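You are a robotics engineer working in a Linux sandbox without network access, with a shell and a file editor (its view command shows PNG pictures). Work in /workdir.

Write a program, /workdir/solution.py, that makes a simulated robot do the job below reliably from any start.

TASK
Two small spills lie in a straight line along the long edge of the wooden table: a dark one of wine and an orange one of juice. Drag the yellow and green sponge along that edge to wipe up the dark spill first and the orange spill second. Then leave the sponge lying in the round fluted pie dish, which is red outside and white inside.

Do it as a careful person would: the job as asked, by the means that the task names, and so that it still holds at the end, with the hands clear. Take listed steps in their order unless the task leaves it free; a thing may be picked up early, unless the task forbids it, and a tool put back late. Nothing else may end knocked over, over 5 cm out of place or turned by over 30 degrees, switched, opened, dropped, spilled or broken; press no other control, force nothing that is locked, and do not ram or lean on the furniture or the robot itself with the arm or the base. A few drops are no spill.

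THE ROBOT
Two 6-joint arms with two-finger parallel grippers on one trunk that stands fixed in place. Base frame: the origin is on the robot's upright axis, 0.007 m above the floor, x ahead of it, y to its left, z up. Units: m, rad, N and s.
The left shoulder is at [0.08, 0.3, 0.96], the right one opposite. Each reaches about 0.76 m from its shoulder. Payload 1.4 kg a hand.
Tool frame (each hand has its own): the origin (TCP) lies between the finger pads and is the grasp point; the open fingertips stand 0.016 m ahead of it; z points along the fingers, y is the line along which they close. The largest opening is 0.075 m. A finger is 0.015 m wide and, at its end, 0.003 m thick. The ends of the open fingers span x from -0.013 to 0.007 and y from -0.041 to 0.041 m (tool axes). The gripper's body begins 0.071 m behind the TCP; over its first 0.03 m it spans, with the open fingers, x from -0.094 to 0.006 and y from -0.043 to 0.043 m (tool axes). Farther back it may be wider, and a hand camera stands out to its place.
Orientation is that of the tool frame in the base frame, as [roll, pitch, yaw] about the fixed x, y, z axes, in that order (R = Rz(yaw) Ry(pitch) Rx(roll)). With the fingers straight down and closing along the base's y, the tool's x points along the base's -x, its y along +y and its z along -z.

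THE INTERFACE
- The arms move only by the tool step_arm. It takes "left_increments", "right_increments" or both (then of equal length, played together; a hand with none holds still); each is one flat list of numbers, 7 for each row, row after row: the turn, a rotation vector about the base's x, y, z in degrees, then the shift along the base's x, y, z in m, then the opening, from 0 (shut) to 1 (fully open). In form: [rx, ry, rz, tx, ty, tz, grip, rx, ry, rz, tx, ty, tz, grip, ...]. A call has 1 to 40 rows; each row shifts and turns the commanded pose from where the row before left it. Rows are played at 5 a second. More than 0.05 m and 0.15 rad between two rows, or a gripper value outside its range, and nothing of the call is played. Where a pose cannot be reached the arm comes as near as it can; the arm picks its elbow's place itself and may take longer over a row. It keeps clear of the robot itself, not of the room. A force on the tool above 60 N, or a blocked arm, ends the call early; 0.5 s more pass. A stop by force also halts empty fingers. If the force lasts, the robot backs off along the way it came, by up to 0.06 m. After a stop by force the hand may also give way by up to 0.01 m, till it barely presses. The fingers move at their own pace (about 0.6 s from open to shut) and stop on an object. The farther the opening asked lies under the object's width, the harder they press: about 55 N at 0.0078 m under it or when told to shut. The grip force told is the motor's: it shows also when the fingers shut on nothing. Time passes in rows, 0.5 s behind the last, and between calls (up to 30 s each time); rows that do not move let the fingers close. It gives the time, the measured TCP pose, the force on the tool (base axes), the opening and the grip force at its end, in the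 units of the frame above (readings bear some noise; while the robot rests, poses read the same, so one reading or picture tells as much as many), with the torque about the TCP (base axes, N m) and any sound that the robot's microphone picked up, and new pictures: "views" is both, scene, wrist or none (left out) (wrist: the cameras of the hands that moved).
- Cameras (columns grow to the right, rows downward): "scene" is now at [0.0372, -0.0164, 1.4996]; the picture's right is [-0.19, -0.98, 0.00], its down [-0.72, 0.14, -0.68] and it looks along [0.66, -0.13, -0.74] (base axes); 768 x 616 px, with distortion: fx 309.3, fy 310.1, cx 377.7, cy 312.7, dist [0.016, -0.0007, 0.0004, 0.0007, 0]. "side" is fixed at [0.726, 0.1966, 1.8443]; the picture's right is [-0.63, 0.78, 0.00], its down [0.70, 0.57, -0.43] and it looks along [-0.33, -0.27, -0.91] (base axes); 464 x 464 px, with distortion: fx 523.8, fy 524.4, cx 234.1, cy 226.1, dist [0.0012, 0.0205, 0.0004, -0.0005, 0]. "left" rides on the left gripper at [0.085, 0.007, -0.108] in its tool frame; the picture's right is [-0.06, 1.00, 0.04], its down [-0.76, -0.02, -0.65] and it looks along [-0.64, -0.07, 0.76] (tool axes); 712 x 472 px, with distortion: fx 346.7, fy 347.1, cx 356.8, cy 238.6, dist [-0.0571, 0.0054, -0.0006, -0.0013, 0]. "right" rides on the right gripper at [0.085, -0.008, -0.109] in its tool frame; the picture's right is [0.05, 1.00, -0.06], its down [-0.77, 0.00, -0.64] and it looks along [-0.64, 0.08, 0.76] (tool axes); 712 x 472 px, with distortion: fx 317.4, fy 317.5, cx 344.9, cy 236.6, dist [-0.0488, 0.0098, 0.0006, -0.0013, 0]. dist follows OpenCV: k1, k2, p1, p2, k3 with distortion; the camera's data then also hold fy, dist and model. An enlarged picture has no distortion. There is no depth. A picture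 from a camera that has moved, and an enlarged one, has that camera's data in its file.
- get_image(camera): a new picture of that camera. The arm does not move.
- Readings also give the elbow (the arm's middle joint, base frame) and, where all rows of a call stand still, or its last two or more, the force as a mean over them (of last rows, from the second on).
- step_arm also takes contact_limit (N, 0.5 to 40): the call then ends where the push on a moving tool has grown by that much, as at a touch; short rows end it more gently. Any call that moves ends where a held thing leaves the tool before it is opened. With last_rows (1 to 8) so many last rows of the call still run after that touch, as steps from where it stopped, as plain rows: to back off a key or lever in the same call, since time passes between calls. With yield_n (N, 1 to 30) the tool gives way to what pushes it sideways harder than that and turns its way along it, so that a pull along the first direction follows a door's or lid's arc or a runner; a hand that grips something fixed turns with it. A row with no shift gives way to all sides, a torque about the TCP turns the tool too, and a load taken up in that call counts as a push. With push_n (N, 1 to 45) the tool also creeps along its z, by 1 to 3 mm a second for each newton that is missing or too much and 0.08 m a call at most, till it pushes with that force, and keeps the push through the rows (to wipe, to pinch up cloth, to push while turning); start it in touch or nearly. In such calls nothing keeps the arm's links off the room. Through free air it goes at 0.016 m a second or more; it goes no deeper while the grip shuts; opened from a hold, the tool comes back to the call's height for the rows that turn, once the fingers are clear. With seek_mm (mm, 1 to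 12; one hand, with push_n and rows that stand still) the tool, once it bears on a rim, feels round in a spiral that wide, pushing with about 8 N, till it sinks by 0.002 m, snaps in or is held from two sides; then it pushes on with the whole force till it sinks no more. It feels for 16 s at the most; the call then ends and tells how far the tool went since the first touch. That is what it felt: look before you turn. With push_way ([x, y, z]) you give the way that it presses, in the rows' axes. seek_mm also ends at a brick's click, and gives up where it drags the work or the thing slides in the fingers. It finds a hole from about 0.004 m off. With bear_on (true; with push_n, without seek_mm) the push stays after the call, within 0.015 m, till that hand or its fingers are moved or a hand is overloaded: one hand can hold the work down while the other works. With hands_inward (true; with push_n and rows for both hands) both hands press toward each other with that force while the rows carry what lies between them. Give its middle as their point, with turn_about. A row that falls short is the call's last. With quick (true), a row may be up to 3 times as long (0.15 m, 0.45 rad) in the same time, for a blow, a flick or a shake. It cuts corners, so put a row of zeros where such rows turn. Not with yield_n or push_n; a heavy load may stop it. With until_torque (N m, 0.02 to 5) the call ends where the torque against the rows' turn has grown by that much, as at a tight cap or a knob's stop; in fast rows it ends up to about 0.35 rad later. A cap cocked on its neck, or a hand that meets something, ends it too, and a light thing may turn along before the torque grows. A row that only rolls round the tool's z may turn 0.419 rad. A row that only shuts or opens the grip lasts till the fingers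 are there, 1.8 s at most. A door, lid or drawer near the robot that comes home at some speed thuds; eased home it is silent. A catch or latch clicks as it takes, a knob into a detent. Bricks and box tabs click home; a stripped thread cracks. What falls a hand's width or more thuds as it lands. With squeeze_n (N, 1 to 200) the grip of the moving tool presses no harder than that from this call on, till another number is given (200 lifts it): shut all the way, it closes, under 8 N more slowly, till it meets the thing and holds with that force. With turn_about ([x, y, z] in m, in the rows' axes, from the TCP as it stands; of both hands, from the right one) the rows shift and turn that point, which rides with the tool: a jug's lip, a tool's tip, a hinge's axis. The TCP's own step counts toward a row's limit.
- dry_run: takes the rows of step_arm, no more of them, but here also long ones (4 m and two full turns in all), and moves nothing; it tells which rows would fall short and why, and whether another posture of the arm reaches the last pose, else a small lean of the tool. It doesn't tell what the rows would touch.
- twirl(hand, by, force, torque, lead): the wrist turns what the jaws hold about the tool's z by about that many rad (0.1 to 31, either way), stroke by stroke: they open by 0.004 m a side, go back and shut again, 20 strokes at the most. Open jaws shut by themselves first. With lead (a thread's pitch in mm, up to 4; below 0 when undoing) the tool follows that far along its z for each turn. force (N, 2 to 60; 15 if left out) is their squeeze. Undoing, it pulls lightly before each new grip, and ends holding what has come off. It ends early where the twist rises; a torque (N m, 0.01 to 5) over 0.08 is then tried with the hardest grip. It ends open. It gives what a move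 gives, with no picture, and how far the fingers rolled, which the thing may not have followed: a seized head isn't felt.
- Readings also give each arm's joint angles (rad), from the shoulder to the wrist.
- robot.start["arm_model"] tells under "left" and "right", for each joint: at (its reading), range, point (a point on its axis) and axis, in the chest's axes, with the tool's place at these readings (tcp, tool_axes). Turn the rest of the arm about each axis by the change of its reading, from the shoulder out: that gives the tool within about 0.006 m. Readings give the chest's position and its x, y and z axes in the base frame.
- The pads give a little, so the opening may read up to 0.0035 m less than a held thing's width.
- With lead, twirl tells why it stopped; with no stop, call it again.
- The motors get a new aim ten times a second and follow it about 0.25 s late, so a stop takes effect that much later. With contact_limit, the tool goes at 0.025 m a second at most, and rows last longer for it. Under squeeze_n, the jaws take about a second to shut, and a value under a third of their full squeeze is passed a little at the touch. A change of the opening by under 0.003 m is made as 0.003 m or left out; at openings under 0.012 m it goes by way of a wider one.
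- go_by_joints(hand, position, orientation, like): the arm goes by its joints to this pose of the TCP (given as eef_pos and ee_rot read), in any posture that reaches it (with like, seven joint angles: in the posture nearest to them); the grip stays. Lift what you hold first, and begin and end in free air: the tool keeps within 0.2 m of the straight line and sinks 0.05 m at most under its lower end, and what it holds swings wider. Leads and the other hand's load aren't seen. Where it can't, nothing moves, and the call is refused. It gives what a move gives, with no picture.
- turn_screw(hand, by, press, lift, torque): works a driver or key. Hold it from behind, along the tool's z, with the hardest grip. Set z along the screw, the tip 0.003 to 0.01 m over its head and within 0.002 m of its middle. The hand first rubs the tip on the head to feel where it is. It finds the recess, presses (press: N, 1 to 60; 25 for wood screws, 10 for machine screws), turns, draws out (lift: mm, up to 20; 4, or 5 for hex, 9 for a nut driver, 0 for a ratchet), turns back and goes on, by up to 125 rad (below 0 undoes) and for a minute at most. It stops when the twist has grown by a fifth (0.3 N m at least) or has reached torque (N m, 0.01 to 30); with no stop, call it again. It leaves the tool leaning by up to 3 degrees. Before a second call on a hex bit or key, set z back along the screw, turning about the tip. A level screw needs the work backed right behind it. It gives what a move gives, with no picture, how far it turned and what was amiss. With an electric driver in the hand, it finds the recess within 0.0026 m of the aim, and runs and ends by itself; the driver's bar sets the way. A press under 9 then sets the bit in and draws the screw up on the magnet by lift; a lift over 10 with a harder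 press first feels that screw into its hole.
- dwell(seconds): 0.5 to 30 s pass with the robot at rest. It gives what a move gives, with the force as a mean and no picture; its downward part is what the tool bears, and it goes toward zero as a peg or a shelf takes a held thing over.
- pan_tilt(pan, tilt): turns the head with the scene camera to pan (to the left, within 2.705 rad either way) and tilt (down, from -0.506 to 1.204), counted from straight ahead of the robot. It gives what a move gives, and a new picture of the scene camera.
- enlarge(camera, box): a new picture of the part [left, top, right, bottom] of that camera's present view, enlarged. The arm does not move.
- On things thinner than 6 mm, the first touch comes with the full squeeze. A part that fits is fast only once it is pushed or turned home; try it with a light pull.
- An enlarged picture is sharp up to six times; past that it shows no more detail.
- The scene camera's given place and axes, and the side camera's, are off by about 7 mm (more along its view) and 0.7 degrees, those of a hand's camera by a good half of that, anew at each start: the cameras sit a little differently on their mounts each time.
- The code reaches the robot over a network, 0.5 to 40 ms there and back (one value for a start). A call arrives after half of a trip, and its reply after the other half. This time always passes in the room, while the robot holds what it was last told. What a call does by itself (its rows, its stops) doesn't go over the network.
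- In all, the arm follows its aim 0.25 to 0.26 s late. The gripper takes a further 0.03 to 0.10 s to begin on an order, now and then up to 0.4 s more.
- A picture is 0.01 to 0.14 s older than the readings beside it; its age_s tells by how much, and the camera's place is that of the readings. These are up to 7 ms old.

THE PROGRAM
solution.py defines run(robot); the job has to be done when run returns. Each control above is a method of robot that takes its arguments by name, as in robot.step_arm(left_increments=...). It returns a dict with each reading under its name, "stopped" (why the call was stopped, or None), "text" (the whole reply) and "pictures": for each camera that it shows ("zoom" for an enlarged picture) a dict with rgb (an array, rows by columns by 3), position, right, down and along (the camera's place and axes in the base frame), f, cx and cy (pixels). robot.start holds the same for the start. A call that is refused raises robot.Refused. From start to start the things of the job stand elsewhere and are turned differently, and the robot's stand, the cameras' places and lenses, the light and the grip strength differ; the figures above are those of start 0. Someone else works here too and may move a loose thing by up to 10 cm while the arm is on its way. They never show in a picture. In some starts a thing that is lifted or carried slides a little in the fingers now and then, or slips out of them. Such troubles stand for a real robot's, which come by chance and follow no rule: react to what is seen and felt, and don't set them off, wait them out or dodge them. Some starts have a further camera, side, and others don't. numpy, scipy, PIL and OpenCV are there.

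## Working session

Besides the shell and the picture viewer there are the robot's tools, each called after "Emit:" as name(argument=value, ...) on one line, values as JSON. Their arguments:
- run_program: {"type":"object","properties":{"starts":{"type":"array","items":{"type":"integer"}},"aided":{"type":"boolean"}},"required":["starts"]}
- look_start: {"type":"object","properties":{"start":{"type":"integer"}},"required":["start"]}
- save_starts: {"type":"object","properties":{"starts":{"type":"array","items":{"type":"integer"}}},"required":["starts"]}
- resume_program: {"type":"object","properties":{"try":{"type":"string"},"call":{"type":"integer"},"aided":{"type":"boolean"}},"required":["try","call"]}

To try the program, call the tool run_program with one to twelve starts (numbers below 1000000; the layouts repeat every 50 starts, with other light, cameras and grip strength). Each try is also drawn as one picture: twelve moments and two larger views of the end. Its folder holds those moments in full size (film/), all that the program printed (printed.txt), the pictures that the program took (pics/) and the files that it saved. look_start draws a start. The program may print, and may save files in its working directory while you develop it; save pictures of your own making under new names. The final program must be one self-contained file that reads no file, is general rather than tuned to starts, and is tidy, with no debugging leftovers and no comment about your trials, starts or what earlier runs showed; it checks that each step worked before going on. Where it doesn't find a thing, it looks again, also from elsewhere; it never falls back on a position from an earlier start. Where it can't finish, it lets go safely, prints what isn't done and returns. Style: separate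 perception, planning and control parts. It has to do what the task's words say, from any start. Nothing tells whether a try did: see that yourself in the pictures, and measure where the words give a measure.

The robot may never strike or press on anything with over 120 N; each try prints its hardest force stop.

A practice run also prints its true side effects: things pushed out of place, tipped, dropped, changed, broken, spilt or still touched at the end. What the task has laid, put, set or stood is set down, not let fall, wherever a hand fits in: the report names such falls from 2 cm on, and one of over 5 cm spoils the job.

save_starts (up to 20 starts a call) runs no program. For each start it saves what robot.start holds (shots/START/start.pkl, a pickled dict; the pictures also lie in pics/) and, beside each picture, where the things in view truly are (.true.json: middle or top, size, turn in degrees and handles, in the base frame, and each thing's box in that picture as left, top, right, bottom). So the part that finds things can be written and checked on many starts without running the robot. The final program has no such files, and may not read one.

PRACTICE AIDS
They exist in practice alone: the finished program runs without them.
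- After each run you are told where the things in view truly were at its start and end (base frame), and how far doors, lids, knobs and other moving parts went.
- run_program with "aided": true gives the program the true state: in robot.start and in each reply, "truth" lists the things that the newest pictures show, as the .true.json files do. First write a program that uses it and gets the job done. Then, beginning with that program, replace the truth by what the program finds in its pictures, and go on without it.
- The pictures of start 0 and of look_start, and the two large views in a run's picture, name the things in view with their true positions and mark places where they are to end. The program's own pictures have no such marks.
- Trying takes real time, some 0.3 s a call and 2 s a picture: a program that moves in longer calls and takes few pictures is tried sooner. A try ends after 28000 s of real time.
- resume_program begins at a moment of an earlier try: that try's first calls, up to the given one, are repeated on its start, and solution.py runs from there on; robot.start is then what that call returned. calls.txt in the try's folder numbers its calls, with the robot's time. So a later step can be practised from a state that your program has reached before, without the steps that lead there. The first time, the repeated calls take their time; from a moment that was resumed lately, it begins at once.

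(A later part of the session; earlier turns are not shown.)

```bash
cd /workdir && cat src/c_plan.py
```

```text
# ======================================================================================
# Planning
# ======================================================================================

GRIP_WIDTH = 0.036      # the fingers' gap while they hold the sponge
CARRY = 0.035           # how high the sponge is carried over what lies below it
# Strokes: the run-up to the spill, how far the sponge's track reaches beyond the spill, and the cost.
STROKES = ((0.16, 0.02, 0.0), (0.08, 0.02, 0.3), (0.04, 0.02, 1.0), (0.04, 0.01, 2.0), (0.04, 0.002, 3.5))
CHANGE = 1.5            # the cost of letting go of the sponge and taking it anew
DRAG, DRAG_EFFORT = 2.0, 8.0   # the cost of a drag under the fingertips, and of each metre of it
BLOCKED = 1000.0        # the cost from which on a pose or a plan is impossible
YAWS = compass(24)
SPOT_SPACING = 0.03
# The places on the sponge's top where the fingertips may press to drag it.
TOUCHES = np.array(list(product(np.linspace(-0.036, 0.036, 19), np.linspace(-0.024, 0.024, 13), SPONGE[2:])))
RANDOM = np.random.default_rng(0)


@dataclass(eq=False)
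class Grip:
    """The sponge between the fingers, across its width."""
    arm: Arm
    tool: np.ndarray     # the tool's pose in the sponge's frame
    cost: float = 0.0
    opening = FULL_OPENING

    @staticmethod
    def backed_off(tool, share=1.0):
        return shifted(tool, share * (0.025 * UP - 0.05 * tool[..., :3, 2]))

    def sponge_at(self, tool):
        return tool @ np.linalg.inv(self.tool)


@dataclass(eq=False)
class Pin:
    """The sponge pressed to the table under the shut fingertips."""
    arm: Arm
    tool: np.ndarray
    opening = 0.0

    @staticmethod
    def backed_off(tool, share=1.0):
        return shifted(tool, share * np.array([-0.008, 0.0, 0.035]))


@dataclass
class Move:
    purpose: str         # "take", "wipe", "place", "set aside", "drag", "drag over" or "measure"
    hold: object         # a Grip or a Pin
    route: np.ndarray    # tool poses that lead to where the work begins
    sponges: np.ndarray  # the sponge's poses during the work


def list_grips(arms):
    """Leaning the hand and holding the sponge off-centre both add reach."""
    return [Grip(arm, frame([-np.copysign(offset, lean), 0.0, 0.025], tool_axes(0, lean)), (offset / 0.027) ** 4 + 0.004 * abs(lean - 15))
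            for arm, (lean, offset) in product(arms, [*product((-30, -15, 0, 15, 25, 35, 42), (0.0, 0.02)), (42, 0.032)])]


def list_pins():
    """Tool poses with the fingertips at the origin and the camera to one side, and their costs."""
    azimuth, lean, roll = np.array([*product(range(-60, 61, 15), (35, 45, 54, 62, 68), (-88, -70, 70, 88)),
                                    *product(range(-40, 41, 5), (73, 77, 80), (-92, -76, 76, 92))]).T
    axes = tool_axes(azimuth, lean, roll)
    return frame(axes @ (0.003, 0.0, 0.003 - FINGERTIP), axes), 0.05 * np.maximum(lean - 54, 0) + 0.01 * (88 - abs(roll))


def tipping_risks(sponge, way):
    """The cost of each touch for a drag. Friction puts the load on the sole ahead of the fingertips,
    and the sponge tilts if that nears its outline; a short drag cannot turn it or tip it over."""
    sole, longness = Rectangle(np.zeros(2), 0.0, SPONGE[:2] / 2), np.interp(length(way), (0.03, 0.06), (0, 1))
    loads = TOUCHES + 1.1 * SPONGE[2] * way @ axes_of(sponge) / length(way)
    least = 0.002 + 0.007 * longness
    return (strain((sole.inside(loads) - least) / (0.022 - least)) + strain((sole.inside(TOUCHES) - 0.004) / 0.01)
            + (1 + 2 * longness) * (length((TOUCHES + loads)[:, :2] / 2) / 0.03) ** 2)


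def rest_pose(arm):
    """Beside the robot, out of the head camera's view of the table."""
    azimuth = 55 * arm.side
    return frame(arm.base + 0.25 * heading(np.radians(azimuth)) + 0.1 * UP, tool_axes(azimuth, 20))


def first_way_to_rest(arm, tool):
    """Up and in, and only then aside, since nothing is known of the table yet."""
    out = place_of(tool)[:2] - arm.base[:2]
    place = arm.base[:2] + out * min(1.0, 0.25 / length(out))
    return [frame(at_height(place, max(1.02, place_of(tool)[2])), axes_of(tool)), rest_pose(arm)]


def pressing(arm, tool, force):
    """The command under which the soft joints bring the tool to a pose where it exerts a force on the sponge."""
    joints = arm.solve(shifted(tool, 0.0015 * force * UP))[0]
    levers = (place_of(arm.tool(joints + 1e-4 * np.eye(6))) - place_of(arm.tool(joints))) / 1e-4
    return arm.tool(joints + levers @ force / JOINT_STIFFNESS)


def strain(room):
    """The cost of having only a share of the room that is wanted."""
    share = np.clip(room, 0, 1)
    return 3 * (1 - share) ** 2 / (share + 0.2) + BLOCKED * (room < 0)


def cheapest(costs, count):
    """The indices of the few lowest costs that are possible at all."""
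    return [np.unravel_index(i, costs.shape) for i in np.argsort(costs, None)[:count] if costs.flat[i] < BLOCKED]


class Workspace:
    """Judges poses by their reach and their clearance, and finds routes between them."""

    SPONGE_SPHERES = np.array(list(product((-0.033, 0, 0.033), (-0.018, 0.018), [SPONGE[2] / 2])))
    PINS, PIN_COSTS = list_pins()

    def __init__(self, scene, caution=0.0):
        self.scene, self.caution = scene, caution   # caution: further clearance that is wanted

    def room_from_things(self, centres, radii, doubt):
        """The share of the wanted clearance that spheres keep from the dish's wall and from the glasses."""
        dish = self.scene.dish
        x, y, z = np.moveaxis(centres - self.scene.height * UP, -1, 0)
        out = np.sqrt((x - dish.centre[0]) ** 2 + (y - dish.centre[1]) ** 2) - dish.radius + DISH_WALL
        up_the_wall = np.clip((out * DISH_WALL + z * DISH_HEIGHT) / (DISH_WALL ** 2 + DISH_HEIGHT ** 2), 0, 1)
        gap = np.sqrt((out - up_the_wall * DISH_WALL) ** 2 + (z - up_the_wall * DISH_HEIGHT) ** 2) - radii
        room = gap / (0.018 + doubt)
        above = np.maximum(z - GLASS_HEIGHT, 0)
        for glass in self.scene.glasses:
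            beside = np.maximum(np.sqrt((x - glass[0]) ** 2 + (y - glass[1]) ** 2) - GLASS_RADIUS, 0)
            room = np.minimum(room, (np.sqrt(beside ** 2 + above ** 2) - radii - 0.005) / (0.03 + doubt))
        return room.min(-1)

    def arm_cost(self, arm, tools, opening, ground=0.0):
        scene = self.scene
        joints, spare = arm.solve(tools)
        room, reached = spare / 0.02, spare > 0
        centres, radii = arm.spheres(joints[reached], opening)
        # The hand's true tilt is uncertain, so parts far from the TCP need more clearance.
        doubt = self.caution + 0.13 * np.minimum(length(centres[:1] - place_of(tools[reached][:1])[:, None]), 0.16)
        ground = np.maximum(ground, DISH_FLOOR * (length(centres[..., :2] - scene.dish.centre) < scene.dish.radius))
        above = np.maximum(centres[..., 2] - scene.height - ground, 0)
        beside = np.minimum(scene.table.inside(centres) + 0.03, 0)
        from_table = ((np.sqrt(above ** 2 + beside ** 2) - radii) / (0.003 + doubt)).min(-1)
        room[reached] = np.min([room[reached], from_table, self.room_from_things(centres, radii, doubt)], 0)
        return strain(room) + 0.4 * np.maximum(1 - spare / 0.08, 0) ** 2

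    def sponge_cost(self, sponges, spills=()):
        """The sponge stays over the table, off the things on it, and off the given spills."""
        centres, radius = carried(sponges, self.SPONGE_SPHERES), SPONGE[2] / 2
        room = np.minimum(self.room_from_things(centres, radius, 0.0),
                          (self.scene.table.inside(place_of(sponges)) - 0.01) / 0.045)
        for spill in spills:
            room = np.minimum(room, (-spill.area.inside(centres).max(-1) - radius) / 0.025)
        return strain(room)

    def repetition(self, tools):
        """What has been tried before, and has not finished the stage, costs more each time."""
        return sum(1.5 * np.exp(-(travel(tried, tools) / 0.05) ** 2) for tried in self.scene.tried)

    def handling_cost(self, hold, sponges):
        """What it costs to take or to leave the sponge in these poses."""
        tools = sponges @ hold.tool
        costs = self.arm_cost(hold.arm, tools, hold.opening)
        free = costs < BLOCKED
        costs[free] = np.maximum(costs[free], self.arm_cost(hold.arm, hold.backed_off(tools[free]), hold.opening))
        return costs + self.repetition(tools)

    def pin_costs(self, arm, tracks):
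        """What it costs to lead the fingertips along each track of points, with each of the pins."""
        costs = np.zeros((len(tracks), len(self.PINS)))
        for points in np.swapaxes(tracks, 0, 1):
            i, j = np.nonzero(costs < BLOCKED)
            costs[i, j] = np.maximum(costs[i, j], self.arm_cost(arm, shifted(self.PINS[j], points[i]), Pin.opening))
        return costs + self.PIN_COSTS + self.repetition(shifted(self.PINS, tracks[:, :1]))

    def sight_gap(self, arm, tools, point):
        """How far the arm keeps from the head camera's line of sight to a point on the table."""
        centres, radii = arm.spheres(arm.solve(tools)[0], FULL_OPENING)
        sight = at_height(point, self.scene.height) - self.scene.eye
        return (length(np.cross(centres - self.scene.eye, sight)) / length(sight) - radii).min(-1)

    def obstruction(self, tools, sponge):
        """How far dish and glasses get in the way of the hand camera's view of the sponge."""
        sights = carried(tools, CAMERA_IN_TOOL[None]) - place_of(sponge)
        points = place_of(sponge) + sights * np.linspace(0.3, 0.9, 12)[:, None]
        return np.maximum(1 - self.room_from_things(points, 0.0, 0.0), 0)

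    def close_lookout(self, hold, tool, sponge):
        """The last pose on the hand's way to the sponge from which its camera has a free view."""
        shares = np.linspace(0.65, 1.85, 7)
        tools = hold.backed_off(tool, shares[:, None])
        blocked = self.arm_cost(hold.arm, hold.arm.within_reach(tools), hold.opening) >= BLOCKED
        return tools[(shares + 3 * self.obstruction(tools, sponge) + BLOCKED * blocked).argmin()]

    def lookout(self, hold, sponge, count=1500):
        """A pose well clear of everything, in which both the hand's and the head's camera see the sponge."""
        spins = RANDOM.normal(size=(count, 3)) * RANDOM.uniform(0, 0.5, (count, 1))
        axes = Rotation.from_rotvec(spins).as_matrix() @ axes_of(sponge @ hold.tool)
        sights, distances = RANDOM.uniform((-0.6, -0.3, 1), (-0.3, 0.3, 1), (count, 3)), RANDOM.uniform(0.18, 0.32, count)
        sights = np.einsum("nij,nj->ni", axes, sights * (distances / length(sights))[:, None])
        tools = frame(place_of(sponge) - sights - axes @ CAMERA_IN_TOOL, axes)
        blocking = self.obstruction(tools, sponge)
        hiding = np.maximum(1 - self.sight_gap(hold.arm, tools, place_of(sponge)) / 0.04, 0)
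        costs = self.arm_cost(hold.arm, tools, FULL_OPENING, SPONGE[2]) + blocking + hiding + 4 * distances + 0.5 * length(spins)
        return tools[costs.argmin()]

    def detours(self, arm, start, end, grip, count=160):
        """Tool poses scattered about the way between two others."""
        first, last = arm.solve(np.array([start, end]))[0]
        tools = arm.tool(first + RANDOM.random((count, 1)) * (last - first))
        scatter = np.linspace(0, 1, count)[:, None] * RANDOM.normal(size=(count, 4))
        scatter[:, 2] = np.abs(scatter[:, 2])
        if grip is None:
            return shifted(tools, 0.13 * scatter[:, :3])
        sponges, height = grip.sponge_at(tools), self.scene.height + CARRY + 0.09 * scatter[:, 2]
        return lying(place_of(sponges) + 0.1 * scatter[:, :3], height, yaw_of(sponges) + 0.6 * scatter[:, 3]) @ grip.tool

    def route(self, arm, start, end, opening, grip=None):
        """Tool poses that lead from start to end, empty-handed or with the sponge; None if there is no way."""
        def pose_cost(tools):
            if grip is None:
                return self.arm_cost(arm, tools, opening, SPONGE[2])
            sponges = grip.sponge_at(tools)
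            return (self.arm_cost(arm, tools, opening) + self.sponge_cost(sponges, self.scene.spills[1:])
                    + 8 * np.maximum(place_of(sponges)[..., 2] - self.scene.height - CARRY, 0))

        def leg_cost(origins, targets):
            tools = between(origins, targets, 28)
            costs = pose_cost(tools)
            costs = np.where(travel(start, tools) < 0.03, np.minimum(costs, 30), costs)
            under_way = np.minimum(travel(start, tools), travel(tools, end)) > 0.03
            return (travel(origins, targets) * (1 + 3 * costs.mean(-1)) + 0.2 * (costs * under_way).max(-1)
                    + BLOCKED * (costs.max(-1) >= BLOCKED))

        vias = np.r_[[start, end], self.detours(arm, start, end, grip)]
        first, last = leg_cost(start, vias), leg_cost(vias, end)
        i, j = (np.r_[np.arange(len(vias)), RANDOM.choice(np.argsort(legs)[:70], 300)] for legs in (first, last))
        totals = first[i] + leg_cost(vias[i], vias[j]) + last[j] + 0.03 * (i > 1)
        best = totals.argmin()
        return np.array([vias[i[best]], vias[j[best]], end]) if totals[best] < BLOCKED else None


def half_extents(yaws):
    """How far the sponge's sole reaches along and across a line, when it is turned against it."""
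    return np.moveaxis(carried(lying([0, 0], 0, yaws), sponge_points(margin=-0.004)).max(-2)[..., :2], -1, 0)


class Planner:
    """Chooses the next move, looking ahead through the stages that are left: each spill, then the dish."""

    def __init__(self, scene, grips):
        self.scene, self.grips, self.space = scene, grips, Workspace(scene)
        self.arms = list(dict.fromkeys(grip.arm for grip in grips))
        along, across = (np.arange(0.06 - half, half - 0.05, SPOT_SPACING) for half in scene.table.half)
        self.centres = scene.table.to_base(np.stack(np.meshgrid(along, across), -1))
        self.cells = KDTree(self.centres.reshape(-1, 2))
        self.spots = lying(self.centres[:, :, None], scene.height, YAWS)
        lines = [spill.area.to_base(spill.wet.centre + np.outer(np.arange(-0.14, 0.14, 0.012), (1, 0))) for spill in scene.spills]
        self.sites = KDTree(np.concatenate([self.cells.data, *lines]))
        tops = lying(self.sites.data, scene.height + SPONGE[2], 0.0)
        tracks = place_of(np.stack([tops, Pin.backed_off(tops)], 1))
        self.site_costs = np.hstack([self.space.pin_costs(arm, tracks) for arm in self.arms]).astype(np.float32)
        self.onward = []   # for each stage: what is still to pay once the sponge is let go at each spot
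        self.now = self.later = self.leaving = None
        self.look_ahead()

    def near(self, values, sponges):
        """The values of the spots that are nearest to the given poses."""
        cells = self.cells.query(place_of(sponges)[..., :2])[1]
        turns = np.round(yaw_of(sponges) / YAWS[1]).astype(int) % values.shape[-1]
        return values.reshape(-1, values.shape[-1])[cells, turns]

    def pinning(self, tracks):
        """Roughly what it costs to drag the sponge along tracks of points, with the best arm and pin."""
        ways = tracks[..., -1:, :] - tracks[..., :1, :]
        touches = tracks - 0.022 * ways / np.maximum(length(ways), SPOT_SPACING)[..., None]
        return self.site_costs[self.sites.query(touches)[1]].max(-2).min(-1)

    def strokes(self, stage):
        """Ways to wipe along the edge in a grip, over a spill and back in a second lane, and their costs."""
        spill, paths, costs = self.scene.spills[stage], [], []
        for yaw, (run_up, margin, cost) in product(YAWS, STROKES):
            # How far the sole reaches from its middle, straight along and across the stroke.
            along, across = 1 / (np.abs(turn("z", yaw)[:2, :2]) / (SPONGE[:2] / 2 - 0.003)).max(1)
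            lane = max(spill.wet.half[1] + margin - across, margin / 2)
            end = max(spill.wet.half[0] - along, -0.01) + 2 * margin + 0.02 * abs(np.sin(2 * yaw))
            corners = np.array([(-run_up, -lane), (end, -lane), (end, lane), (-min(run_up, 0.07), lane)])
            paths.append(lying(spill.area.to_base(spill.wet.centre + corners), self.scene.height, spill.area.yaw + yaw))
            costs.append(cost + 40 * lane)
        paths = np.array(paths)
        return paths, costs + self.space.sponge_cost(paths, self.scene.spills[stage + 1:]).max(-1)

    def drags_over(self, stage, sponges):
        """For each pose, the drag that joins the spills' line and goes over a spill, and its cost."""
        spill, yaws = self.scene.spills[stage], yaw_of(sponges)
        x, y = np.moveaxis(spill.area.to_local(place_of(sponges)) - spill.wet.centre, -1, 0)
        along, across = half_extents(yaws - spill.area.yaw)
        way, slack = np.where(x < 0, 1, -1), across - spill.wet.half[1] - 0.01
        lane = np.where(slack > 0, np.clip(y, -slack / 2, slack / 2), np.copysign(slack, y))
        run_up = np.maximum(np.abs(x) - spill.wet.half[0], 0.001)
        swerve = np.clip(lane - y, -0.6 * run_up, 0.6 * run_up)
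        # The sponge has to end where it does not hide the spill's place from the head camera.
        shade = SPONGE[2] * spill.area.to_local(self.scene.eye)[0] / (self.scene.eye[2] - self.scene.height)
        end = way * (spill.wet.half[0] + along + 0.012 + np.maximum(way * shade, 0))
        corners = np.stack([np.stack([x, x + way * np.minimum(run_up, 3 * np.abs(swerve) + 0.001), end], -1),
                            np.stack([y, y + swerve, y + swerve], -1)], -1)
        paths = lying(spill.area.to_base(spill.wet.centre + corners), self.scene.height, yaws[..., None])
        missed = np.abs(y + swerve - lane) + np.maximum(-slack, 0) + np.maximum(spill.wet.half[0] - np.abs(x), 0)
        passed = np.linspace(paths[..., 1:, :, :], paths[..., :-1, :, :], 4, endpoint=False)
        return paths, (DRAG + DRAG_EFFORT * np.abs(end - x) + 300 * missed + BLOCKED * (missed > 0.03)
                       + self.space.sponge_cost(passed, self.scene.spills[stage + 1:]).max((0, -1)))

    def placings(self, arm):
        """Ways from above the rim down to the dish's floor, and their costs; tilting the sponge adds reach."""
        dish = self.scene.dish
        floor = at_height(dish.centre, self.scene.height + DISH_FLOOR)
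        out = at_height(floor - arm.base, 0.0)
        out /= length(out)
        poses, costs = [], []
        offsets = np.linspace(0, dish.radius - DISH_WALL - 0.027, 9)
        for offset, tilt, gap in product(offsets, np.radians([-16, -8, 0, 8, 16, 24, 36]), (0, 0.012)):
            pose = frame(floor - offset * out, turn("z", YAWS) @ turn("y", -tilt))
            corners = carried(pose, sponge_points())
            rise = gap + (floor[2] + dish.depth_profile(corners) - corners[..., 2]).max(-1)
            poses.append(shifted(pose, rise[:, None] * UP))
            costs.append(12 * offset + (rise / 0.01) ** 2)
        way_in = np.outer((1.0, 0.5, 0.0), (DISH_HEIGHT - DISH_FLOOR + CARRY) * UP - DISH_WALL * out)
        paths = shifted(np.concatenate(poses)[:, None], way_in)
        return paths, np.concatenate(costs) + np.minimum(self.space.sponge_cost(paths), (BLOCKED, 2, 2)).max(-1)

    def work(self, stage, arm):
        """The ways to do a stage in a grip, and what they cost whatever the grip."""
        return self.strokes(stage) if stage < len(self.scene.spills) else self.placings(arm)

    def work_costs(self, stage, grip, work):
        paths, costs = work
        moving = self.space.arm_cost(grip.arm, paths @ grip.tool, GRIP_WIDTH).max(-1)
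        if stage < len(self.scene.spills):
            return costs + moving
        return costs + np.maximum(moving, self.space.handling_cost(grip, paths[:, -1]))

    def distance_to(self, stage, sponges):
        places = [spill.area.centre for spill in self.scene.spills] + [self.scene.dish.centre]
        return length(place_of(sponges)[..., :2] - places[stage])

    def drags_between_spots(self):
        """For each two spots: the spots on the line between them, and what it costs to drag along it."""
        cells = self.cells.data
        lines = np.linspace(cells[:, None], cells, 7, axis=2)
        pinning = np.minimum([self.pinning(tracks) for tracks in lines[:, :, ::3]], 50)
        return self.cells.query(lines)[1], DRAG + DRAG_EFFORT * length(cells - cells[:, None]) + pinning

    def look_ahead(self):
        """Work back from the last stage. For each grip this gives what the next stage costs (now), what
        those after it cost (later), and what all cost if the sponge is first set down at a spot (leaving)."""
        spills, spots, space = self.scene.spills, self.spots, self.space
        handling = np.stack([space.handling_cost(grip, spots) for grip in self.grips], -1)
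        lines, dragging = self.drags_between_spots()
        best = np.zeros(len(self.grips))
        for stage in reversed(range(len(spills) + 1)):
            works = {arm: self.work(stage, arm) for arm in self.arms}
            self.now, self.later = np.array([self.work_costs(stage, g, works[g.arm]).min() for g in self.grips]), best
            direct = self.now + self.later + self.distance_to(stage, spots)[..., None]
            crowding = space.sponge_cost(spots, spills[stage + 1:]) + BLOCKED * self.scene.dish.covers(spots)
            drags = dragging[..., None] + crowding.reshape(-1, len(YAWS))[lines].max(2)
            by_drag = by_change = np.inf
            if stage < len(spills):
                paths, by_drag = self.drags_over(stage, spots)
                by_drag += self.pinning(place_of(paths)[..., :2]) + self.near(self.onward[0], paths[..., -1, :, :])
            for _ in range(4):
                onward = (handling + [grip.cost for grip in self.grips] + np.minimum(direct, by_change)).min(-1)
                onward = np.minimum(np.minimum(onward, np.roll(onward, len(YAWS) // 2, -1)), by_drag)
                # The sponge never comes to lie quite as planned, so a spot's neighbours count too.
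                around = ndimage.uniform_filter(np.minimum(onward, onward.min() + 6), 3, mode=("nearest", "nearest", "wrap"))
                onward = CHANGE + crowding + np.maximum(onward, (onward + around) / 2)
                self.leaving = handling + (onward + space.sponge_cost(spots, spills[stage:]))[..., None]
                by_change = self.leaving.min((0, 1, 2)) + 0.2
                by_drag = np.minimum(by_drag, (drags + onward.reshape(-1, len(YAWS))).min(1).reshape(onward.shape))
            self.onward.insert(0, onward)
            best = np.minimum(self.now + self.later, by_change)

    def grip_choices(self):
        """The cheapest ways to grip the sponge where it lies, each with its cost."""
        sponges = self.scene.sponge @ lying([0, 0], 0, compass(2))
        to_spots = np.array([travel(sponge, self.spots) for sponge in sponges])
        costs = np.array([grip.cost + self.space.handling_cost(grip, sponges)
                          + np.minimum(self.now[i] + self.later[i] + self.distance_to(0, sponges),
                                       (self.leaving[..., i] + to_spots).min((1, 2, 3)))
                          for i, grip in enumerate(self.grips)])
        return [(costs[i, side], Move("take", self.grips[i], None, sponges[[side]])) for i, side in cheapest(costs, 5)]

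    def drag_paths(self):
        """The ways to drag the sponge from where it lies, to a better spot or (the last) over the spill, and their costs."""
        sponge, spills = self.scene.sponge, self.scene.spills
        here, far = place_of(sponge), self.centres[length(self.centres - place_of(sponge)[:2]) > 0.04]
        ends = lying(np.r_[(here + 0.03 * heading(YAWS))[:, :2], far], self.scene.height, yaw_of(sponge))
        paths, passed = np.linspace(sponge, ends, 3, axis=1), between(sponge, ends, 8)[:, 1:]
        costs = DRAG + DRAG_EFFORT * travel(sponge, ends) + self.near(self.onward[0], ends)
        costs += self.space.sponge_cost(passed, spills[1:]).max(-1)
        costs += np.minimum(self.space.sponge_cost(passed, spills[:1]).max(-1), 0.9 * CHANGE)
        if not spills:
            return paths, costs, ["drag"] * len(ends)
        path, cost = self.drags_over(0, sponge[None])
        cost += self.near(self.onward[1], path[:, -1]) - 0.5
        return np.r_[paths, path], np.r_[costs, cost], ["drag"] * len(ends) + ["drag over"]

    def drag_choices(self, to_beat):
        """The cheapest ways to drag the sponge, each with its cost."""
        sponge, space, choices = self.scene.sponge, self.space, []
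        paths, costs, purposes = self.drag_paths()
        touches = carried(sponge, TOUCHES)
        reaching = {arm: space.pin_costs(arm, touches[:, None]).min(1) for arm in self.arms}
        for (i,), arm in product(cheapest(costs, len(costs)), self.arms):
            path, way = paths[i], place_of(paths[i, -1] - sponge)
            risks = costs[i] + tipping_risks(sponge, way)
            least, distances = risks + reaching[arm], length(touches + way - arm.base)
            # Where the path's end is hard to reach, a touch nearer to the arm may serve.
            for j in dict.fromkeys((least + weight * distances).argmin() for weight in (0, 100, 400)):
                if least[j] < to_beat + 0.3:
                    passed = np.concatenate([path[:1], *between(path[:2], path[1:], 5), Pin.backed_off(path[::2])])
                    totals = risks[j] + space.pin_costs(arm, place_of(passed - sponge)[None] + touches[j])[0]
                    tool = np.linalg.inv(sponge) @ shifted(space.PINS[totals.argmin()], touches[j])
                    choices.append((totals.min(), Move(purposes[i], Pin(arm, tool), None, path)))
                    to_beat = min(to_beat, totals.min())
        return [choice for choice in choices if choice[0] < BLOCKED]

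    def measuring_move(self):
        """The map may put the sponge a little too far away; the nearer hand's camera can tell."""
        sponge = self.scene.sponge
        arm = min(self.arms, key=lambda arm: length(place_of(sponge) - arm.base))
        x, y, _ = place_of(sponge) - arm.base
        axes = tool_axes(np.degrees(np.arctan2(y, x) - yaw_of(sponge)), 70, 88)
        return Move("measure", Pin(arm, frame(SPONGE[2] * UP, axes)), None, sponge[None])

    def begin(self):
        """The next move of an empty hand; its route ends where the hand looks at the sponge."""
        choices = self.grip_choices()
        choices += self.drag_choices(choices[0][0] if choices else BLOCKED)
        choices.sort(key=lambda choice: choice[0])
        for move in [move for _, move in choices[:8]] + [self.measuring_move()]:
            arm = move.hold.arm
            wary = Workspace(self.scene, caution=0.015 if arm.calibrated else 0.03)
            move.route = wary.route(arm, rest_pose(arm), wary.lookout(move.hold, move.sponges[0]), FULL_OPENING)
            if move.route is not None:
                return move
        raise Setback("no hand has a free way towards the sponge")

    def proceed(self, grip, tool):
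        """The next move with the sponge in hand: the next stage, or to a spot where another hold takes over."""
        index, work = self.grips.index(grip), self.work(0, grip.arm)
        paths = [*work[0], *self.spots.reshape(-1, 1, 4, 4)]
        costs = np.r_[self.work_costs(0, grip, work) + self.later[index] - 0.5, self.leaving[..., index].ravel()]
        starts = np.array([path[0] for path in paths])
        starts[:, 2, 3] = np.maximum(starts[:, 2, 3], self.scene.height + CARRY)
        starts = starts @ grip.tool
        way = travel(tool, starts)
        # Where no route leads to the best choices, nearer ones are tried.
        for (i,) in dict.fromkeys(choice for weight in (1, 3, 8) for choice in cheapest(costs + weight * way, 4)):
            route = self.space.route(grip.arm, tool, starts[i], GRIP_WIDTH, grip)
            if route is not None:
                purpose = "set aside" if i >= len(work[0]) else "wipe" if self.scene.spills else "place"
                return Move(purpose, grip, route, paths[i])
        raise Setback("there is no way on with the sponge")


def way_out_of_sight(scene, grip, tool):
    """A route that takes arm and sponge out of the head camera's view of the spill that is due."""
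    space, area, held = Workspace(scene, caution=0.02), scene.spills[0].area, grip.sponge_at(tool)
    steps = RANDOM.uniform(-1, 1, (3000, 3)) * (0.22, 0.22, 0.7)
    sponges = lying(place_of(held) + steps, scene.height + CARRY, yaw_of(held) + steps[:, 2])
    tools = sponges @ grip.tool
    costs = space.arm_cost(grip.arm, tools, GRIP_WIDTH) + space.sponge_cost(sponges, scene.spills) + 4 * travel(tool, tools)
    costs += strain((space.sight_gap(grip.arm, tools, area.centre) - area.half.max() - 0.035) / 0.03)
    for choice in cheapest(costs + BLOCKED * scene.dish.covers(sponges), 3):
        route = space.route(grip.arm, tool, tools[choice], GRIP_WIDTH, grip)
        if route is not None:
            return route
    return None
```

```bash
cd /workdir && cat src/d_ctrl.py; cat dev/trace.py
```

```text
# ======================================================================================
# Control
# ======================================================================================

BRISK, STEADY, SLOW, CREEP = 0.035, 0.022, 0.012, 0.007   # m a row
SET_FORCE, DRAG_FORCE, WIPE_FORCE = 2.0, 2.7, 4.5        # N
SPONGE_FRICTION = 0.8
DRAG_LAG = 0.008   # how far a dragged sponge stays behind its command


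class Rig:
    """Moves the arms, and keeps their commanded poses and their latest readings."""

    def __init__(self, robot):
        self.robot, self.reply = robot, robot.start
        self.arms = Arm("left", 1.0), Arm("right", -1.0)
        self.command = {arm: self.pose(arm) for arm in self.arms}
        self.opening = {arm: FULL_OPENING for arm in self.arms}

    def pose(self, arm):
        axes = Rotation.from_euler("xyz", self.reply[f"{arm.name}_ee_rot"]).as_matrix()
        return frame(self.reply[f"{arm.name}_eef_pos"] - arm.error, axes)

    def aim(self, arm):
        return shifted(self.command[arm], -arm.error)

    def width(self, arm):
        return self.reply[f"{arm.name}_grip_width"]

    def grips(self, arm):
        return self.reply[f"{arm.name}_grip_force"] > 1.0

    def move(self, arm, poses, pace, rest=0):
        """Go through the poses in straight lines, then stand still for some rows."""
        for _ in range(8):
            aims = [self.aim(arm)]
            for pose in poses:
                shift, spin = difference(aims[-1], pose)
                count = int(max(length(shift), length(spin) / 4) / pace + 0.99)
                aims.extend(between(aims[-1], pose, count) if count else [])
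            poses = self.play(arm, arm.within_reach(np.array(aims + aims[-1:] * rest))[1:])
            if not len(poses):
                return
        raise Setback(f"the {arm.name} arm keeps stopping")

    def play(self, arm, aims):
        """Play a row for each aim; returns those that are left if a mere squashing of the sponge stops the arm."""
        for first in range(0, len(aims), 40):
            part = np.r_[[self.aim(arm)], aims[first:first + 40]]
            shifts, spins = difference(part[:-1], part[1:])
            rows = np.c_[np.degrees(spins), shifts, np.full(len(shifts), self.opening[arm] / FULL_OPENING)]
            self.reply = self.robot.step_arm(**{f"{arm.name}_increments": rows.ravel().tolist()})
            self.command[arm] = shifted(part[-1], arm.error)
            reason = self.reply["stopped"] or ("it does not follow" if travel(part[-1], self.pose(arm)) > 0.08 else None)
            if reason:
                self.command_outright(arm, self.pose(arm))
                squashed = re.search(r"row (\d+).*held thing left", reason)
                if squashed and self.grips(arm):
                    return aims[first + int(squashed[1]) - 1:]
                raise Setback(f"the {arm.name} arm stopped: {reason}")
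        return []

    def command_outright(self, arm, pose):
        """Rows only change the command, and a stop shifts it; naming a pose close by makes it known again."""
        self.command[arm] = target = shifted(pose, arm.error)
        try:
            self.reply = self.robot.go_by_joints(
                hand=arm.name, position=place_of(target).tolist(), like=list(self.reply[f"{arm.name}_joint angles"]),
                orientation=Rotation.from_matrix(axes_of(target)).as_euler("xyz").tolist())
        except self.robot.Refused:
            self.command[arm] = shifted(self.pose(arm), arm.error)

    def go_to_rest(self, arm, route):
        self.move(arm, route, BRISK)
        self.command_outright(arm, route[-1])
        self.opening[arm] = FULL_OPENING

    def set_opening(self, arm, opening):
        self.opening[arm] = opening
        self.move(arm, [], SLOW, rest=3)

    def settle_at(self, arm, pose):
        """Go to a pose nearby, correcting the command until the readings agree with it, most closely along
        the line on which the fingers close; returns whether they do."""
        for attempt in range(8):
            error = place_of(pose) - place_of(self.pose(arm))
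            if attempt and length(error @ axes_of(pose) / (0.004, 0.0015, 0.004)) < 0.75 + 0.25 * attempt:
                return True
            step = np.clip(0.7 * error, -0.005, 0.005) if attempt else error
            lead = place_of(self.aim(arm)) + step - place_of(pose)
            self.move(arm, [shifted(pose, np.clip(lead, -0.015, 0.015))], CREEP, rest=1)
        return False

    def slide(self, arm, tools, force, pace):
        """Press the sponge on the table at the first pose, and pull it through the others."""
        commands = [pressing(arm, tools[0], -force * UP)]
        for start, end in zip(tools, tools[1:]):
            way = place_of(end) - place_of(start)
            push = force * (SPONGE_FRICTION * way / length(way) - UP)
            commands += [pressing(arm, tool, push) for tool in (start, *between(start, end, 1 + int(length(way) / 0.06)))]
        self.move(arm, commands, pace, rest=1)
        self.move(arm, [pressing(arm, tools[-1], -force / 2 * UP)], pace)


# ======================================================================================
# The job
# ======================================================================================

MOST_STEPS, MOST_SETBACKS = 50, 12


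class Job:
    def __init__(self, robot):
        self.rig = Rig(robot)
        self.eyes = Eyes(self.rig)
        self.scene = self.eyes.scene
        self.grips = list_grips(self.rig.arms)
        self.hold = None       # the Grip or Pin of the hand that is away from its rest
        self.carrying = False

    def run(self):
        for arm in self.rig.arms:
            self.eyes.hand_view(arm)
            self.rig.go_to_rest(arm, first_way_to_rest(arm, self.rig.pose(arm)))
        setbacks, step = 0, self.advance
        for _ in range(MOST_STEPS):
            try:
                if step():
                    print("The sponge lies in the pie dish.")
                    return
                step = self.advance
            except (Setback, self.rig.robot.Refused) as setback:
                print(f"Setback: {setback}.")
                setbacks, step = setbacks + 1, self.withdraw
                if setbacks == MOST_SETBACKS:
                    break
        self.give_up()

    def advance(self):
        """Do the next step; returns whether the whole job is seen to be done."""
        scene = self.scene
        if self.carrying:
            move = Planner(scene, self.grips).proceed(self.hold, self.rig.aim(self.hold.arm))
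        else:
            self.eyes.survey()
            if not scene.spills and scene.dish.holds(scene.sponge):
                return True
            move = Planner(scene, self.grips).begin()
        steps = {"take": self.take, "wipe": self.wipe, "place": self.place, "set aside": self.set_aside,
                 "drag": self.drag, "drag over": self.drag, "measure": self.measure}
        steps[move.purpose](move)
        return False

    def calibrate(self, expected, tolerance):
        """Tie the hand's readings to the map by where its camera sees the sponge; returns the tool's pose there."""
        seen = self.eyes.measure_sponge(self.hold.arm, expected)
        if seen is None or length(place_of(seen) - place_of(expected)) > tolerance or seen[:, 0] @ expected[:, 0] < 0.975:
            raise Setback("the hand's camera does not show the sponge where it was")
        self.hold.arm.error += place_of(seen) - place_of(expected)
        return frame(place_of(expected), axes_of(seen)) @ self.hold.tool

    def go_to_lookout(self, move):
        self.hold = move.hold
        self.rig.move(move.hold.arm, move.route, BRISK, rest=2)
        if sponge_has_moved(self.eyes.glance(), move.sponges[0]):
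            raise Setback("the sponge has been moved")

    def measure(self, move):
        self.go_to_lookout(move)
        self.calibrate(move.sponges[0], 0.07)
        raise Setback("the sponge seems to be out of reach")

    def approach(self, move):
        """Bring the hand just above the sponge, looking on the way; returns the tool's pose at the sponge."""
        rig, hold, arm, sponge = self.rig, move.hold, move.hold.arm, move.sponges[0]
        self.scene.tried.append(sponge @ hold.tool)
        self.go_to_lookout(move)
        tool = sponge @ hold.tool if arm.calibrated else self.calibrate(sponge, 0.07)
        space = Workspace(self.scene)
        route = space.route(arm, rig.aim(arm), hold.backed_off(tool), hold.opening)
        if route is None or space.handling_cost(hold, move.sponges).max() >= BLOCKED:
            raise Setback("the hand has no room at the sponge")
        rig.opening[arm], arm.calibrated = hold.opening, False
        rig.move(arm, route, STEADY, rest=1)
        rig.settle_at(arm, space.close_lookout(hold, tool, sponge))
        tool, arm.calibrated = self.calibrate(sponge, 0.022), True
        return tool

    def take(self, move):
        """A finger that came down on the sponge's edge would flip it, so the last bit is done in small steps."""
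        rig, hold, tool = self.rig, move.hold, self.approach(move)
        rig.settle_at(hold.arm, hold.backed_off(tool, 0.45))
        tool = self.calibrate(move.sponges[0], 0.01)
        for share in (0.36, 0.2, 0.0):
            if not rig.settle_at(hold.arm, hold.backed_off(tool, share)):
                raise Setback("the fingers did not get down beside the sponge")
        self.carrying = True
        rig.set_opening(hold.arm, GRIP_WIDTH)
        self.carry([shifted(tool, CARRY * UP)], SLOW)

    def drag(self, move):
        tool = self.approach(move)
        if move.purpose == "drag over":
            self.scene.spills[0].wipes += 1
        shifts = place_of(move.sponges) - place_of(move.sponges[0])
        shifts[-1] *= 1 + DRAG_LAG / length(shifts[-1])
        self.rig.slide(move.hold.arm, shifted(tool, shifts), DRAG_FORCE, CREEP)
        self.withdraw()

    def carry(self, route, pace=STEADY):
        self.rig.move(self.hold.arm, route, pace)
        if not self.rig.grips(self.hold.arm):
            raise Setback("the sponge is not between the fingers")

    def wipe(self, move):
        spill, tools = self.scene.spills[0], move.sponges @ self.hold.tool
        self.carry(move.route)
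        spill.wipes += 1
        self.rig.slide(self.hold.arm, tools, WIPE_FORCE, SLOW)
        self.carry([shifted(tools[-1], CARRY * UP)], SLOW)
        route = way_out_of_sight(self.scene, self.hold, self.rig.aim(self.hold.arm))
        if route is not None:
            self.carry(route)
        if route is None or not self.eyes.update_spills(self.eyes.glance()):
            self.withdraw()

    def place(self, move):
        centre = self.scene.dish.centre
        self.carry(move.route)
        self.eyes.glance()
        if length(self.scene.dish.centre - centre) < 0.012:
            self.withdraw(move.sponges[-1])

    def set_aside(self, move):
        self.carry(move.route)
        self.withdraw(move.sponges[-1])

    def let_go(self):
        """Open the fingers and back off; foam that clings to a fingertip is set down once more."""
        rig, grip, arm = self.rig, self.hold, self.hold.arm
        rig.set_opening(arm, FULL_OPENING)
        down, pressed = rig.pose(arm), rig.aim(arm)
        for aside in (0.0, 0.006, -0.006, 0.012, -0.012):
            if aside:
                rig.move(arm, [shifted(pressed, aside * axes_of(down)[:, 1])], SLOW, rest=2)
            rig.move(arm, [down, grip.backed_off(down, 1.15)], SLOW, rest=1)
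            if not self.eyes.sponge_clings(arm, grip.sponge_at(down), grip.sponge_at(rig.pose(arm))):
                return

    def withdraw(self, sponge=None):
        """Set the sponge down, in the given pose or where it is, let go, and return to rest."""
        rig, hold, scene = self.rig, self.hold, self.scene
        if hold is None:
            return
        arm, carrying, self.carrying = hold.arm, self.carrying, False
        if carrying and rig.grips(arm):
            if sponge is None:
                held = hold.sponge_at(rig.pose(arm))
                sponge = lying(place_of(held), scene.height + DISH_FLOOR * scene.dish.holds(held), yaw_of(held))
            tool = sponge @ hold.tool
            rig.move(arm, [shifted(tool, 0.01 * UP), tool, pressing(arm, tool, -SET_FORCE * UP)], SLOW, rest=1)
        if rig.opening[arm] == GRIP_WIDTH:
            self.let_go()
        elif place_of(rig.pose(arm))[2] < scene.height + SPONGE[2] + CARRY:
            rig.move(arm, [shifted(rig.pose(arm), 0.005 * UP), hold.backed_off(rig.pose(arm), 1.2)], SLOW)
        route = Workspace(scene, caution=0.015).route(arm, rig.aim(arm), rest_pose(arm), rig.opening[arm])
        if route is None:
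            rig.move(arm, [shifted(rig.aim(arm), CARRY * UP)], SLOW)
            raise Setback("the hand has no free way back")
        rig.go_to_rest(arm, route)
        self.hold = None

    def give_up(self):
        try:
            self.withdraw()
        except (Setback, self.rig.robot.Refused) as setback:
            print(f"Setback: {setback}.")
        spills = [spill.name for spill in self.scene.spills] if self.scene.spills is not None else ["wine", "juice"]
        print("Not done:", ", ".join([f"wiping up the {name} spill" for name in spills] + ["leaving the sponge in the pie dish"]))


def run(robot):
    Job(robot).run()


# ---------------- dev only ----------------
def hs(m):
    h=m.hold; T=h.tool if isinstance(h,Grip) else m.sponges[0]@h.tool
    z=T[:3,2]; lean=np.degrees(np.arccos(-z[2])); az=np.degrees(np.arctan2(z[1],z[0]))
    if isinstance(h,Grip): return f"{h.arm.name[0].upper()}grip{lean*np.sign(z[0]+1e-9):.0f}/{abs(T[0,3])*1000:.0f}"
    r=tool_axes(az,lean).T@T[:3,:3]
    return f"{h.arm.name[0].upper()}pin({az:.0f},{lean:.0f},{np.degrees(np.arctan2(r[1,0],r[0,0])):.0f})"
def run(robot):
    import sys, pickle, time, traceback
    out = sys.stdout
    sys.stdout = open('log.txt', 'w', buffering=1)
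    np.set_printoptions(linewidth=200, suppress=True, precision=3)
    brief = []
    def ps(p): return 'None' if p is None else f"({p[0,3]:.3f},{p[1,3]:.3f},{p[2,3]:.3f},{np.degrees(yaw_of(p))%180:.0f})"
    first = {}
    def ts(r):
        o = ''
        for s in r.get('truth', []):
            if s['name']=='sponge':
                c=np.array(s['corners']);e=[c[1]-c[0]+c[2]-c[3],c[2]-c[1]+c[3]-c[0]];L=[np.linalg.norm(x[:2]) for x in e];k=int(np.argmax(L))
                o += f"truth {s['centre']} {np.degrees(np.arctan2(e[k][1],e[k][0]))%180:.0f} top {s['top_z']} "
            elif s['name'] in ('pie dish', 'wine glass'):
                old = first.setdefault(s['name'], [])
                if not any(length(np.array(s['centre']) - c) < 0.002 for c in old): old.append(np.array(s['centre'])); o += f"NEW {s['name']} {s['centre']} "
        return o
    shots = []
    class R:
        start = robot.start; Refused = robot.Refused
        def __getattr__(s, name):
            def f(**k):
                try: r = getattr(robot, name)(**k)
                except robot.Refused as e: print('    REFUSED', name, e); brief.append('(refused)'); raise
                if r.get('stopped'): print('    STOPPED', r['stopped']); brief.append('(stop)')
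                if 'out of reach' in r['text']: print('    REACH', [l for l in r['text'].split('\n') if 'reach' in l]); brief.append('(reach)')
                if 'sound' in r['text'] or 'hear' in r['text']: print('    SOUND', [l for l in r['text'].split('\n') if 'sound' in l or 'hear' in l]); brief.append('(sound)')
                if r.get('pictures'):
                    print(f'  pic{len(shots)}', name, k.get('camera'), ts(r))
                    shots.append(dict(name=name, pictures=r['pictures'], truth=r.get('truth'), reply={a: b for a, b in job.rig.reply.items() if a != 'pictures'}, errors=[a.error.copy() for a in job.rig.arms],
                        scene=pickle.loads(pickle.dumps(__import__('dataclasses').asdict(job.scene)))))
                return r
            return f
    job = Job(R())
    def wrap(cls, name, before=None, after=None):
        old = getattr(cls, name)
        def f(*a, **k):
            if before: before(*a, **k)
            r = old(*a, **k)
            if after: after(r, *a, **k)
            return r
        setattr(cls, name, f)
    def moved(r, s, arm, *a, **k):
        d, w = difference(s.aim(arm), s.pose(arm)); q = s.reply; hand = arm.name
        print(f"    t={q['t']:.1f} {hand} at {place_of(s.pose(arm))} err {(d*1000).round()} rot {np.degrees(w).round(1)} F {q[hand+'_force']} w {q[hand+'_grip_width']} {q[hand+'_grip_force']}")
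    wrap(Rig, 'move', None, moved)
    def mv(m, *a):
        print(m.purpose, hs(m), *[ps(p) for p in m.sponges], 'via', *[ps(p) for p in m.route])
        brief.append({'take': hs(m), 'drag': hs(m), 'drag over': hs(m)}.get(m.purpose, m.purpose.split()[-1]) + (':' + job.scene.spills[0].name if m.purpose in ('wipe', 'drag over') else ''))
    for n in ('begin', 'proceed'): wrap(Planner, n, None, mv)
    def ms(r, s, h, e):
        shots[-1]['expected'] = e
        print('  measured', ps(r), 'expected', ps(e), 'error so far', h.error)
    wrap(Eyes, 'measure_sponge', None, ms)
    def sp(c): return ' '.join(f"{p.name} {p.area.centre} wet {(p.wet.centre*1000).round()} {(p.wet.half*1000).round()}" for p in c.spills)
    def sv(r, s, *a):
        c = s.scene; print('  scene sponge', ps(c.sponge), 'dish', c.dish.centre, round(c.dish.radius, 3), 'glasses', *c.glasses, sp(c))
    wrap(Eyes, 'survey', None, sv); wrap(Eyes, 'glance', None, sv)
    wrap(Eyes, 'update_spills', None, lambda r, s, p: print('  spill visible', r, sp(s.scene)))
    wrap(Setback, '__init__', lambda s, t: brief.append('[' + t[:70] + ']'))
    wrap(Job, 'give_up', lambda s, *a: brief.append('GIVE UP'))
    try:
        job.run()
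    except Exception:
        print(traceback.format_exc()); brief.append('CRASH ' + traceback.format_exc()[-400:])
    for s in shots:
        for p in s['pictures'].values(): p.pop('rgb')
    pickle.dump(shots, open('shots.pkl', 'wb'))
    print(' '.join(brief)); sys.stdout = out; print(' '.join(brief))
```

```bash
cd /workdir && sed -n 60,235p src/b_perc.py
```

```text
        along, across = (np.arange(-half, half, step) for half in area.half)
        self.points = area.to_base(np.stack(np.meshgrid(along, across), -1))
        pixels = picture.project(at_height(self.points, height)).astype(np.float32)
        self.rgb = cv2.remap(picture.rgb, pixels, None, cv2.INTER_LINEAR)
        self.seen = cv2.remap(1 - picture.hidden, pixels, None, cv2.INTER_NEAREST) > 0


def hsv(rgb):
    """Hue in degrees (-60 to 300), saturation and value (0 to 1)."""
    smooth = cv2.GaussianBlur(rgb.astype(np.float32) / 255, (0, 0), 1.0)
    hue, saturation, value = cv2.split(cv2.cvtColor(smooth, cv2.COLOR_RGB2HSV))
    return (hue + 60) % 360 - 60, saturation, value


def linear_colours(rgb):
    return cv2.split(cv2.GaussianBlur((rgb.astype(np.float32) / 255) ** 2.2, (0, 0), 0.8))


def morph(mask, operation, radius):
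    kernel = cv2.getStructuringElement(cv2.MORPH_ELLIPSE, (2 * radius + 1, 2 * radius + 1))
    return cv2.morphologyEx(mask.astype(np.uint8), operation, kernel) > 0


def blobs(mask, least):
    """The connected parts of a mask with at least so many pixels, largest first."""
    _, labels, stats, _ = cv2.connectedComponentsWithStats(mask.astype(np.uint8))
    areas = stats[1:, cv2.CC_STAT_AREA]
    return [labels == i + 1 for i in np.argsort(-areas) if areas[i] >= least]


def outline(mask, seen):
    """Rows and columns round the largest part of a mask, without those next to the unseen."""
    contours = cv2.findContours(mask.astype(np.uint8), cv2.RETR_EXTERNAL, cv2.CHAIN_APPROX_NONE)[0]
    columns, rows = max(contours, key=len)[:, 0].T
    certain = morph(np.pad(seen, 1), cv2.MORPH_ERODE, 3)[rows + 1, columns + 1]
    return rows[certain], columns[certain]


def smallest_rectangle(points):
    centre, size, angle = cv2.minAreaRect((1000 * points).astype(np.float32))
    yaw = np.radians(angle + (90 if size[0] < size[1] else 0))
    return Rectangle(np.array(centre) / 1000, yaw % np.pi, np.sort(size)[::-1] / 2000)


def aligned_rectangle(points, yaw):
    axes = turn("z", yaw)[:2, :2]
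    low, high = (points @ axes).min(0), (points @ axes).max(0)
    return Rectangle(axes @ (low + high) / 2, yaw, (high - low) / 2)


def find_table(picture, height):
    """The wooden top: the largest smooth brown patch, with each side moved onto its edge."""
    view = TopView(picture, Rectangle(np.array([0.6, 0.0]), 0.0, np.array([0.45, 0.9])), height, 0.004)
    hue, saturation, value = hsv(view.rgb)
    chroma = saturation * value
    slope = np.hypot(*np.gradient(np.log(value + 0.02)))
    wood = view.seen & (hue > -8) & (hue < 45) & (saturation > 0.3) & (slope < 0.07)
    least = round(0.08 / view.step ** 2)
    if wood.sum() < least:
        return None
    wood &= chroma > 0.55 * np.sort(chroma[wood])[-least]
    patches = blobs(morph(wood, cv2.MORPH_OPEN, 3), least)
    if not patches:
        return None
    rough = smallest_rectangle(view.points[patches[0]]).grown(np.array([0.35, 0.1]))
    fits = [snap_to_edges(picture, replace(rough, yaw=rough.yaw + change), height)
            for change in np.radians(np.arange(-8, 8.1, 0.5))]
    table = max(fits, key=lambda fit: fit[0])[1]
    return table if table.half[0] > 1.3 * table.half[1] > 0.2 else None


def first_peak(profile):
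    """Index of the first peak that is at least half as high as the highest."""
    return np.argmax((profile == ndimage.maximum_filter1d(profile, 5)) & (profile >= 0.5 * profile.max()))


def snap_to_edges(picture, area, height):
    """How sharply the brown ends at four lines within an area, and the rectangle that they make."""
    view = TopView(picture, area, height, 0.003)
    _, saturation, value = hsv(view.rgb)
    strength, sides = 0.0, []
    for axis, half in zip((1, 0), area.half):
        rise = (np.gradient(saturation * value, axis=axis) * view.seen).sum(1 - axis)
        middle = len(rise) // 2
        first, last = middle - first_peak(rise[middle::-1]), middle + first_peak(-rise[middle:])
        strength += rise[first] - rise[last]
        sides.append(np.array([first, last]) * view.step - half)
    return strength, Rectangle(area.to_base(np.mean(sides, 1)), area.yaw, np.ptp(sides, axis=1) / 2)


def fit_circle(points):
    """Centre, radius, and which of the points lie on the circle."""
    linear = np.linalg.lstsq(np.c_[2 * points, np.ones(len(points))], length(points) ** 2, rcond=None)[0]
    guess = np.r_[linear[:2], np.sqrt(linear[2] + linear[:2] @ linear[:2])]
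    fit = optimize.least_squares(lambda x: length(points - x[:2]) - x[2], guess, loss="cauchy", f_scale=0.003)
    return fit.x[:2], fit.x[2], np.abs(fit.fun) < 0.006


def find_dish(picture, table, height):
    """The pie dish: a large pale patch whose outline is a circle at the height of the rim."""
    view = TopView(picture, table.grown(0.08), height + DISH_HEIGHT, 0.002)
    pale = cv2.GaussianBlur(view.rgb[..., 1], (0, 0), 1.0)
    top = view.seen & (table.inside(view.points) > 0)
    if not top.any():
        return None
    wood, white = np.percentile(pale[top], [40, 97])
    for patch in blobs(morph(view.seen & (pale > 0.55 * wood + 0.45 * white), cv2.MORPH_OPEN, 2), 2000):
        rim = view.points[outline(patch, view.seen)]
        if len(rim) < 100:
            continue
        centre, radius, on_circle = fit_circle(rim)
        if 0.09 < radius < 0.17 and on_circle.mean() > 0.6 and on_circle.sum() * view.step > 2.2 * radius:
            return Dish(centre, radius + 0.002)
    return None


def sponge_colours(rgb):
    """Masks of the green scourer and of the yellow foam."""
    hue, saturation, value = hsv(rgb)
    green = (hue > 72) & (hue < 185) & (saturation > 0.16) & (saturation * value > 0.03)
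    yellow = (hue > 38) & (hue <= 72) & (saturation > 0.45) & (value > 0.12)
    return morph(green, cv2.MORPH_OPEN, 2), morph(yellow, cv2.MORPH_OPEN, 2)


def find_sponge(picture, table, height):
    """The sponge's pose, from the outline of its green layer."""
    view = TopView(picture, table.grown(0.04), height + SPONGE[2] - SCOURER / 2, 0.001)
    for patch in blobs(sponge_colours(view.rgb)[0] & view.seen, 3000):
        top = smallest_rectangle(view.points[patch])
        if np.abs(2 * top.half - SPONGE[:2]).max() < 0.014 and table.inside(top.centre) > -0.01:
            return lying(top.centre, height, top.yaw)
    return None


def sponge_has_moved(picture, sponge):
    """Whether green shows beside the place where the sponge lay, or is missing on its top."""
    area = Rectangle(place_of(sponge)[:2], yaw_of(sponge), SPONGE[:2] / 2)
    view = TopView(picture, area.grown(0.05), place_of(sponge)[2] + SPONGE[2] - SCOURER / 2, 0.001)
    green, depth = sponge_colours(view.rgb)[0], area.inside(view.points)
    return bool(blobs(view.seen & green & (depth < -0.008), 150) or blobs(view.seen & ~green & (depth > 0.008), 900))


def find_edges(picture, tint, pose, corners, reach):
    """Points on a block's outline, the outline's normals there, and the pixels nearby where a tint ends."""
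    corners = corners[ConvexHull(picture.project(carried(pose, corners)), qhull_options="QJ").vertices]
    following = np.roll(corners, -1, 0)
    sides = picture.project(carried(pose, following)) - picture.project(carried(pose, corners))
    side, share = np.divmod(np.interp(np.arange(60) / 60 * length(sides).sum(),
                                      np.r_[0, np.cumsum(length(sides))], range(len(sides) + 1)), 1)
    side = side.astype(int)
    points = corners[side] + share[:, None] * (following - corners)[side]
    normals = sides[side, ::-1] * (1, -1) / length(sides[side])[:, None]
    pixels = picture.project(carried(pose, points))[:, None] + np.arange(-reach, reach, 0.25)[:, None] * normals[:, None]
    profiles, seen = (cv2.remap(layer, pixels.astype(np.float32), None, cv2.INTER_LINEAR)
                      for layer in (tint, 1 - picture.hidden))
    drops = -ndimage.gaussian_filter1d(profiles, 5, order=1, mode="nearest") * ndimage.minimum_filter1d(seen, 25)
    sharp = (seen[:, 4 * reach] > 0) & (drops.max(1) > 0.007)
    return points[sharp], normals[sharp], pixels[sharp, drops[sharp].argmax(1)]


def fit_block(picture, layers, guess):
    """How many edge points agree with the best pose near a guess, and that pose."""
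    def pose(x):
        return frame(place_of(guess) + 0.1 * x[:3], Rotation.from_rotvec(x[3:]).as_matrix() @ axes_of(guess))

    def gaps(x):
        return ((picture.project(carried(pose(x), points)) - pixels) * normals).sum(1)

    x = np.zeros(6)
    for reach in (36, 24, 16, 10, 7, 5):
        edges = [find_edges(picture, tint, pose(x), corners, reach) for tint, corners in layers]
        points, normals, pixels = map(np.concatenate, zip(*edges))
        x = optimize.least_squares(lambda x: np.r_[gaps(x), np.repeat(2 * reach * x[3:5], 20), x], x,
                                   loss="cauchy", f_scale=reach / 4, max_nfev=20).x
    return (np.abs(gaps(x)) < 2.0).sum(), pose(x)
```

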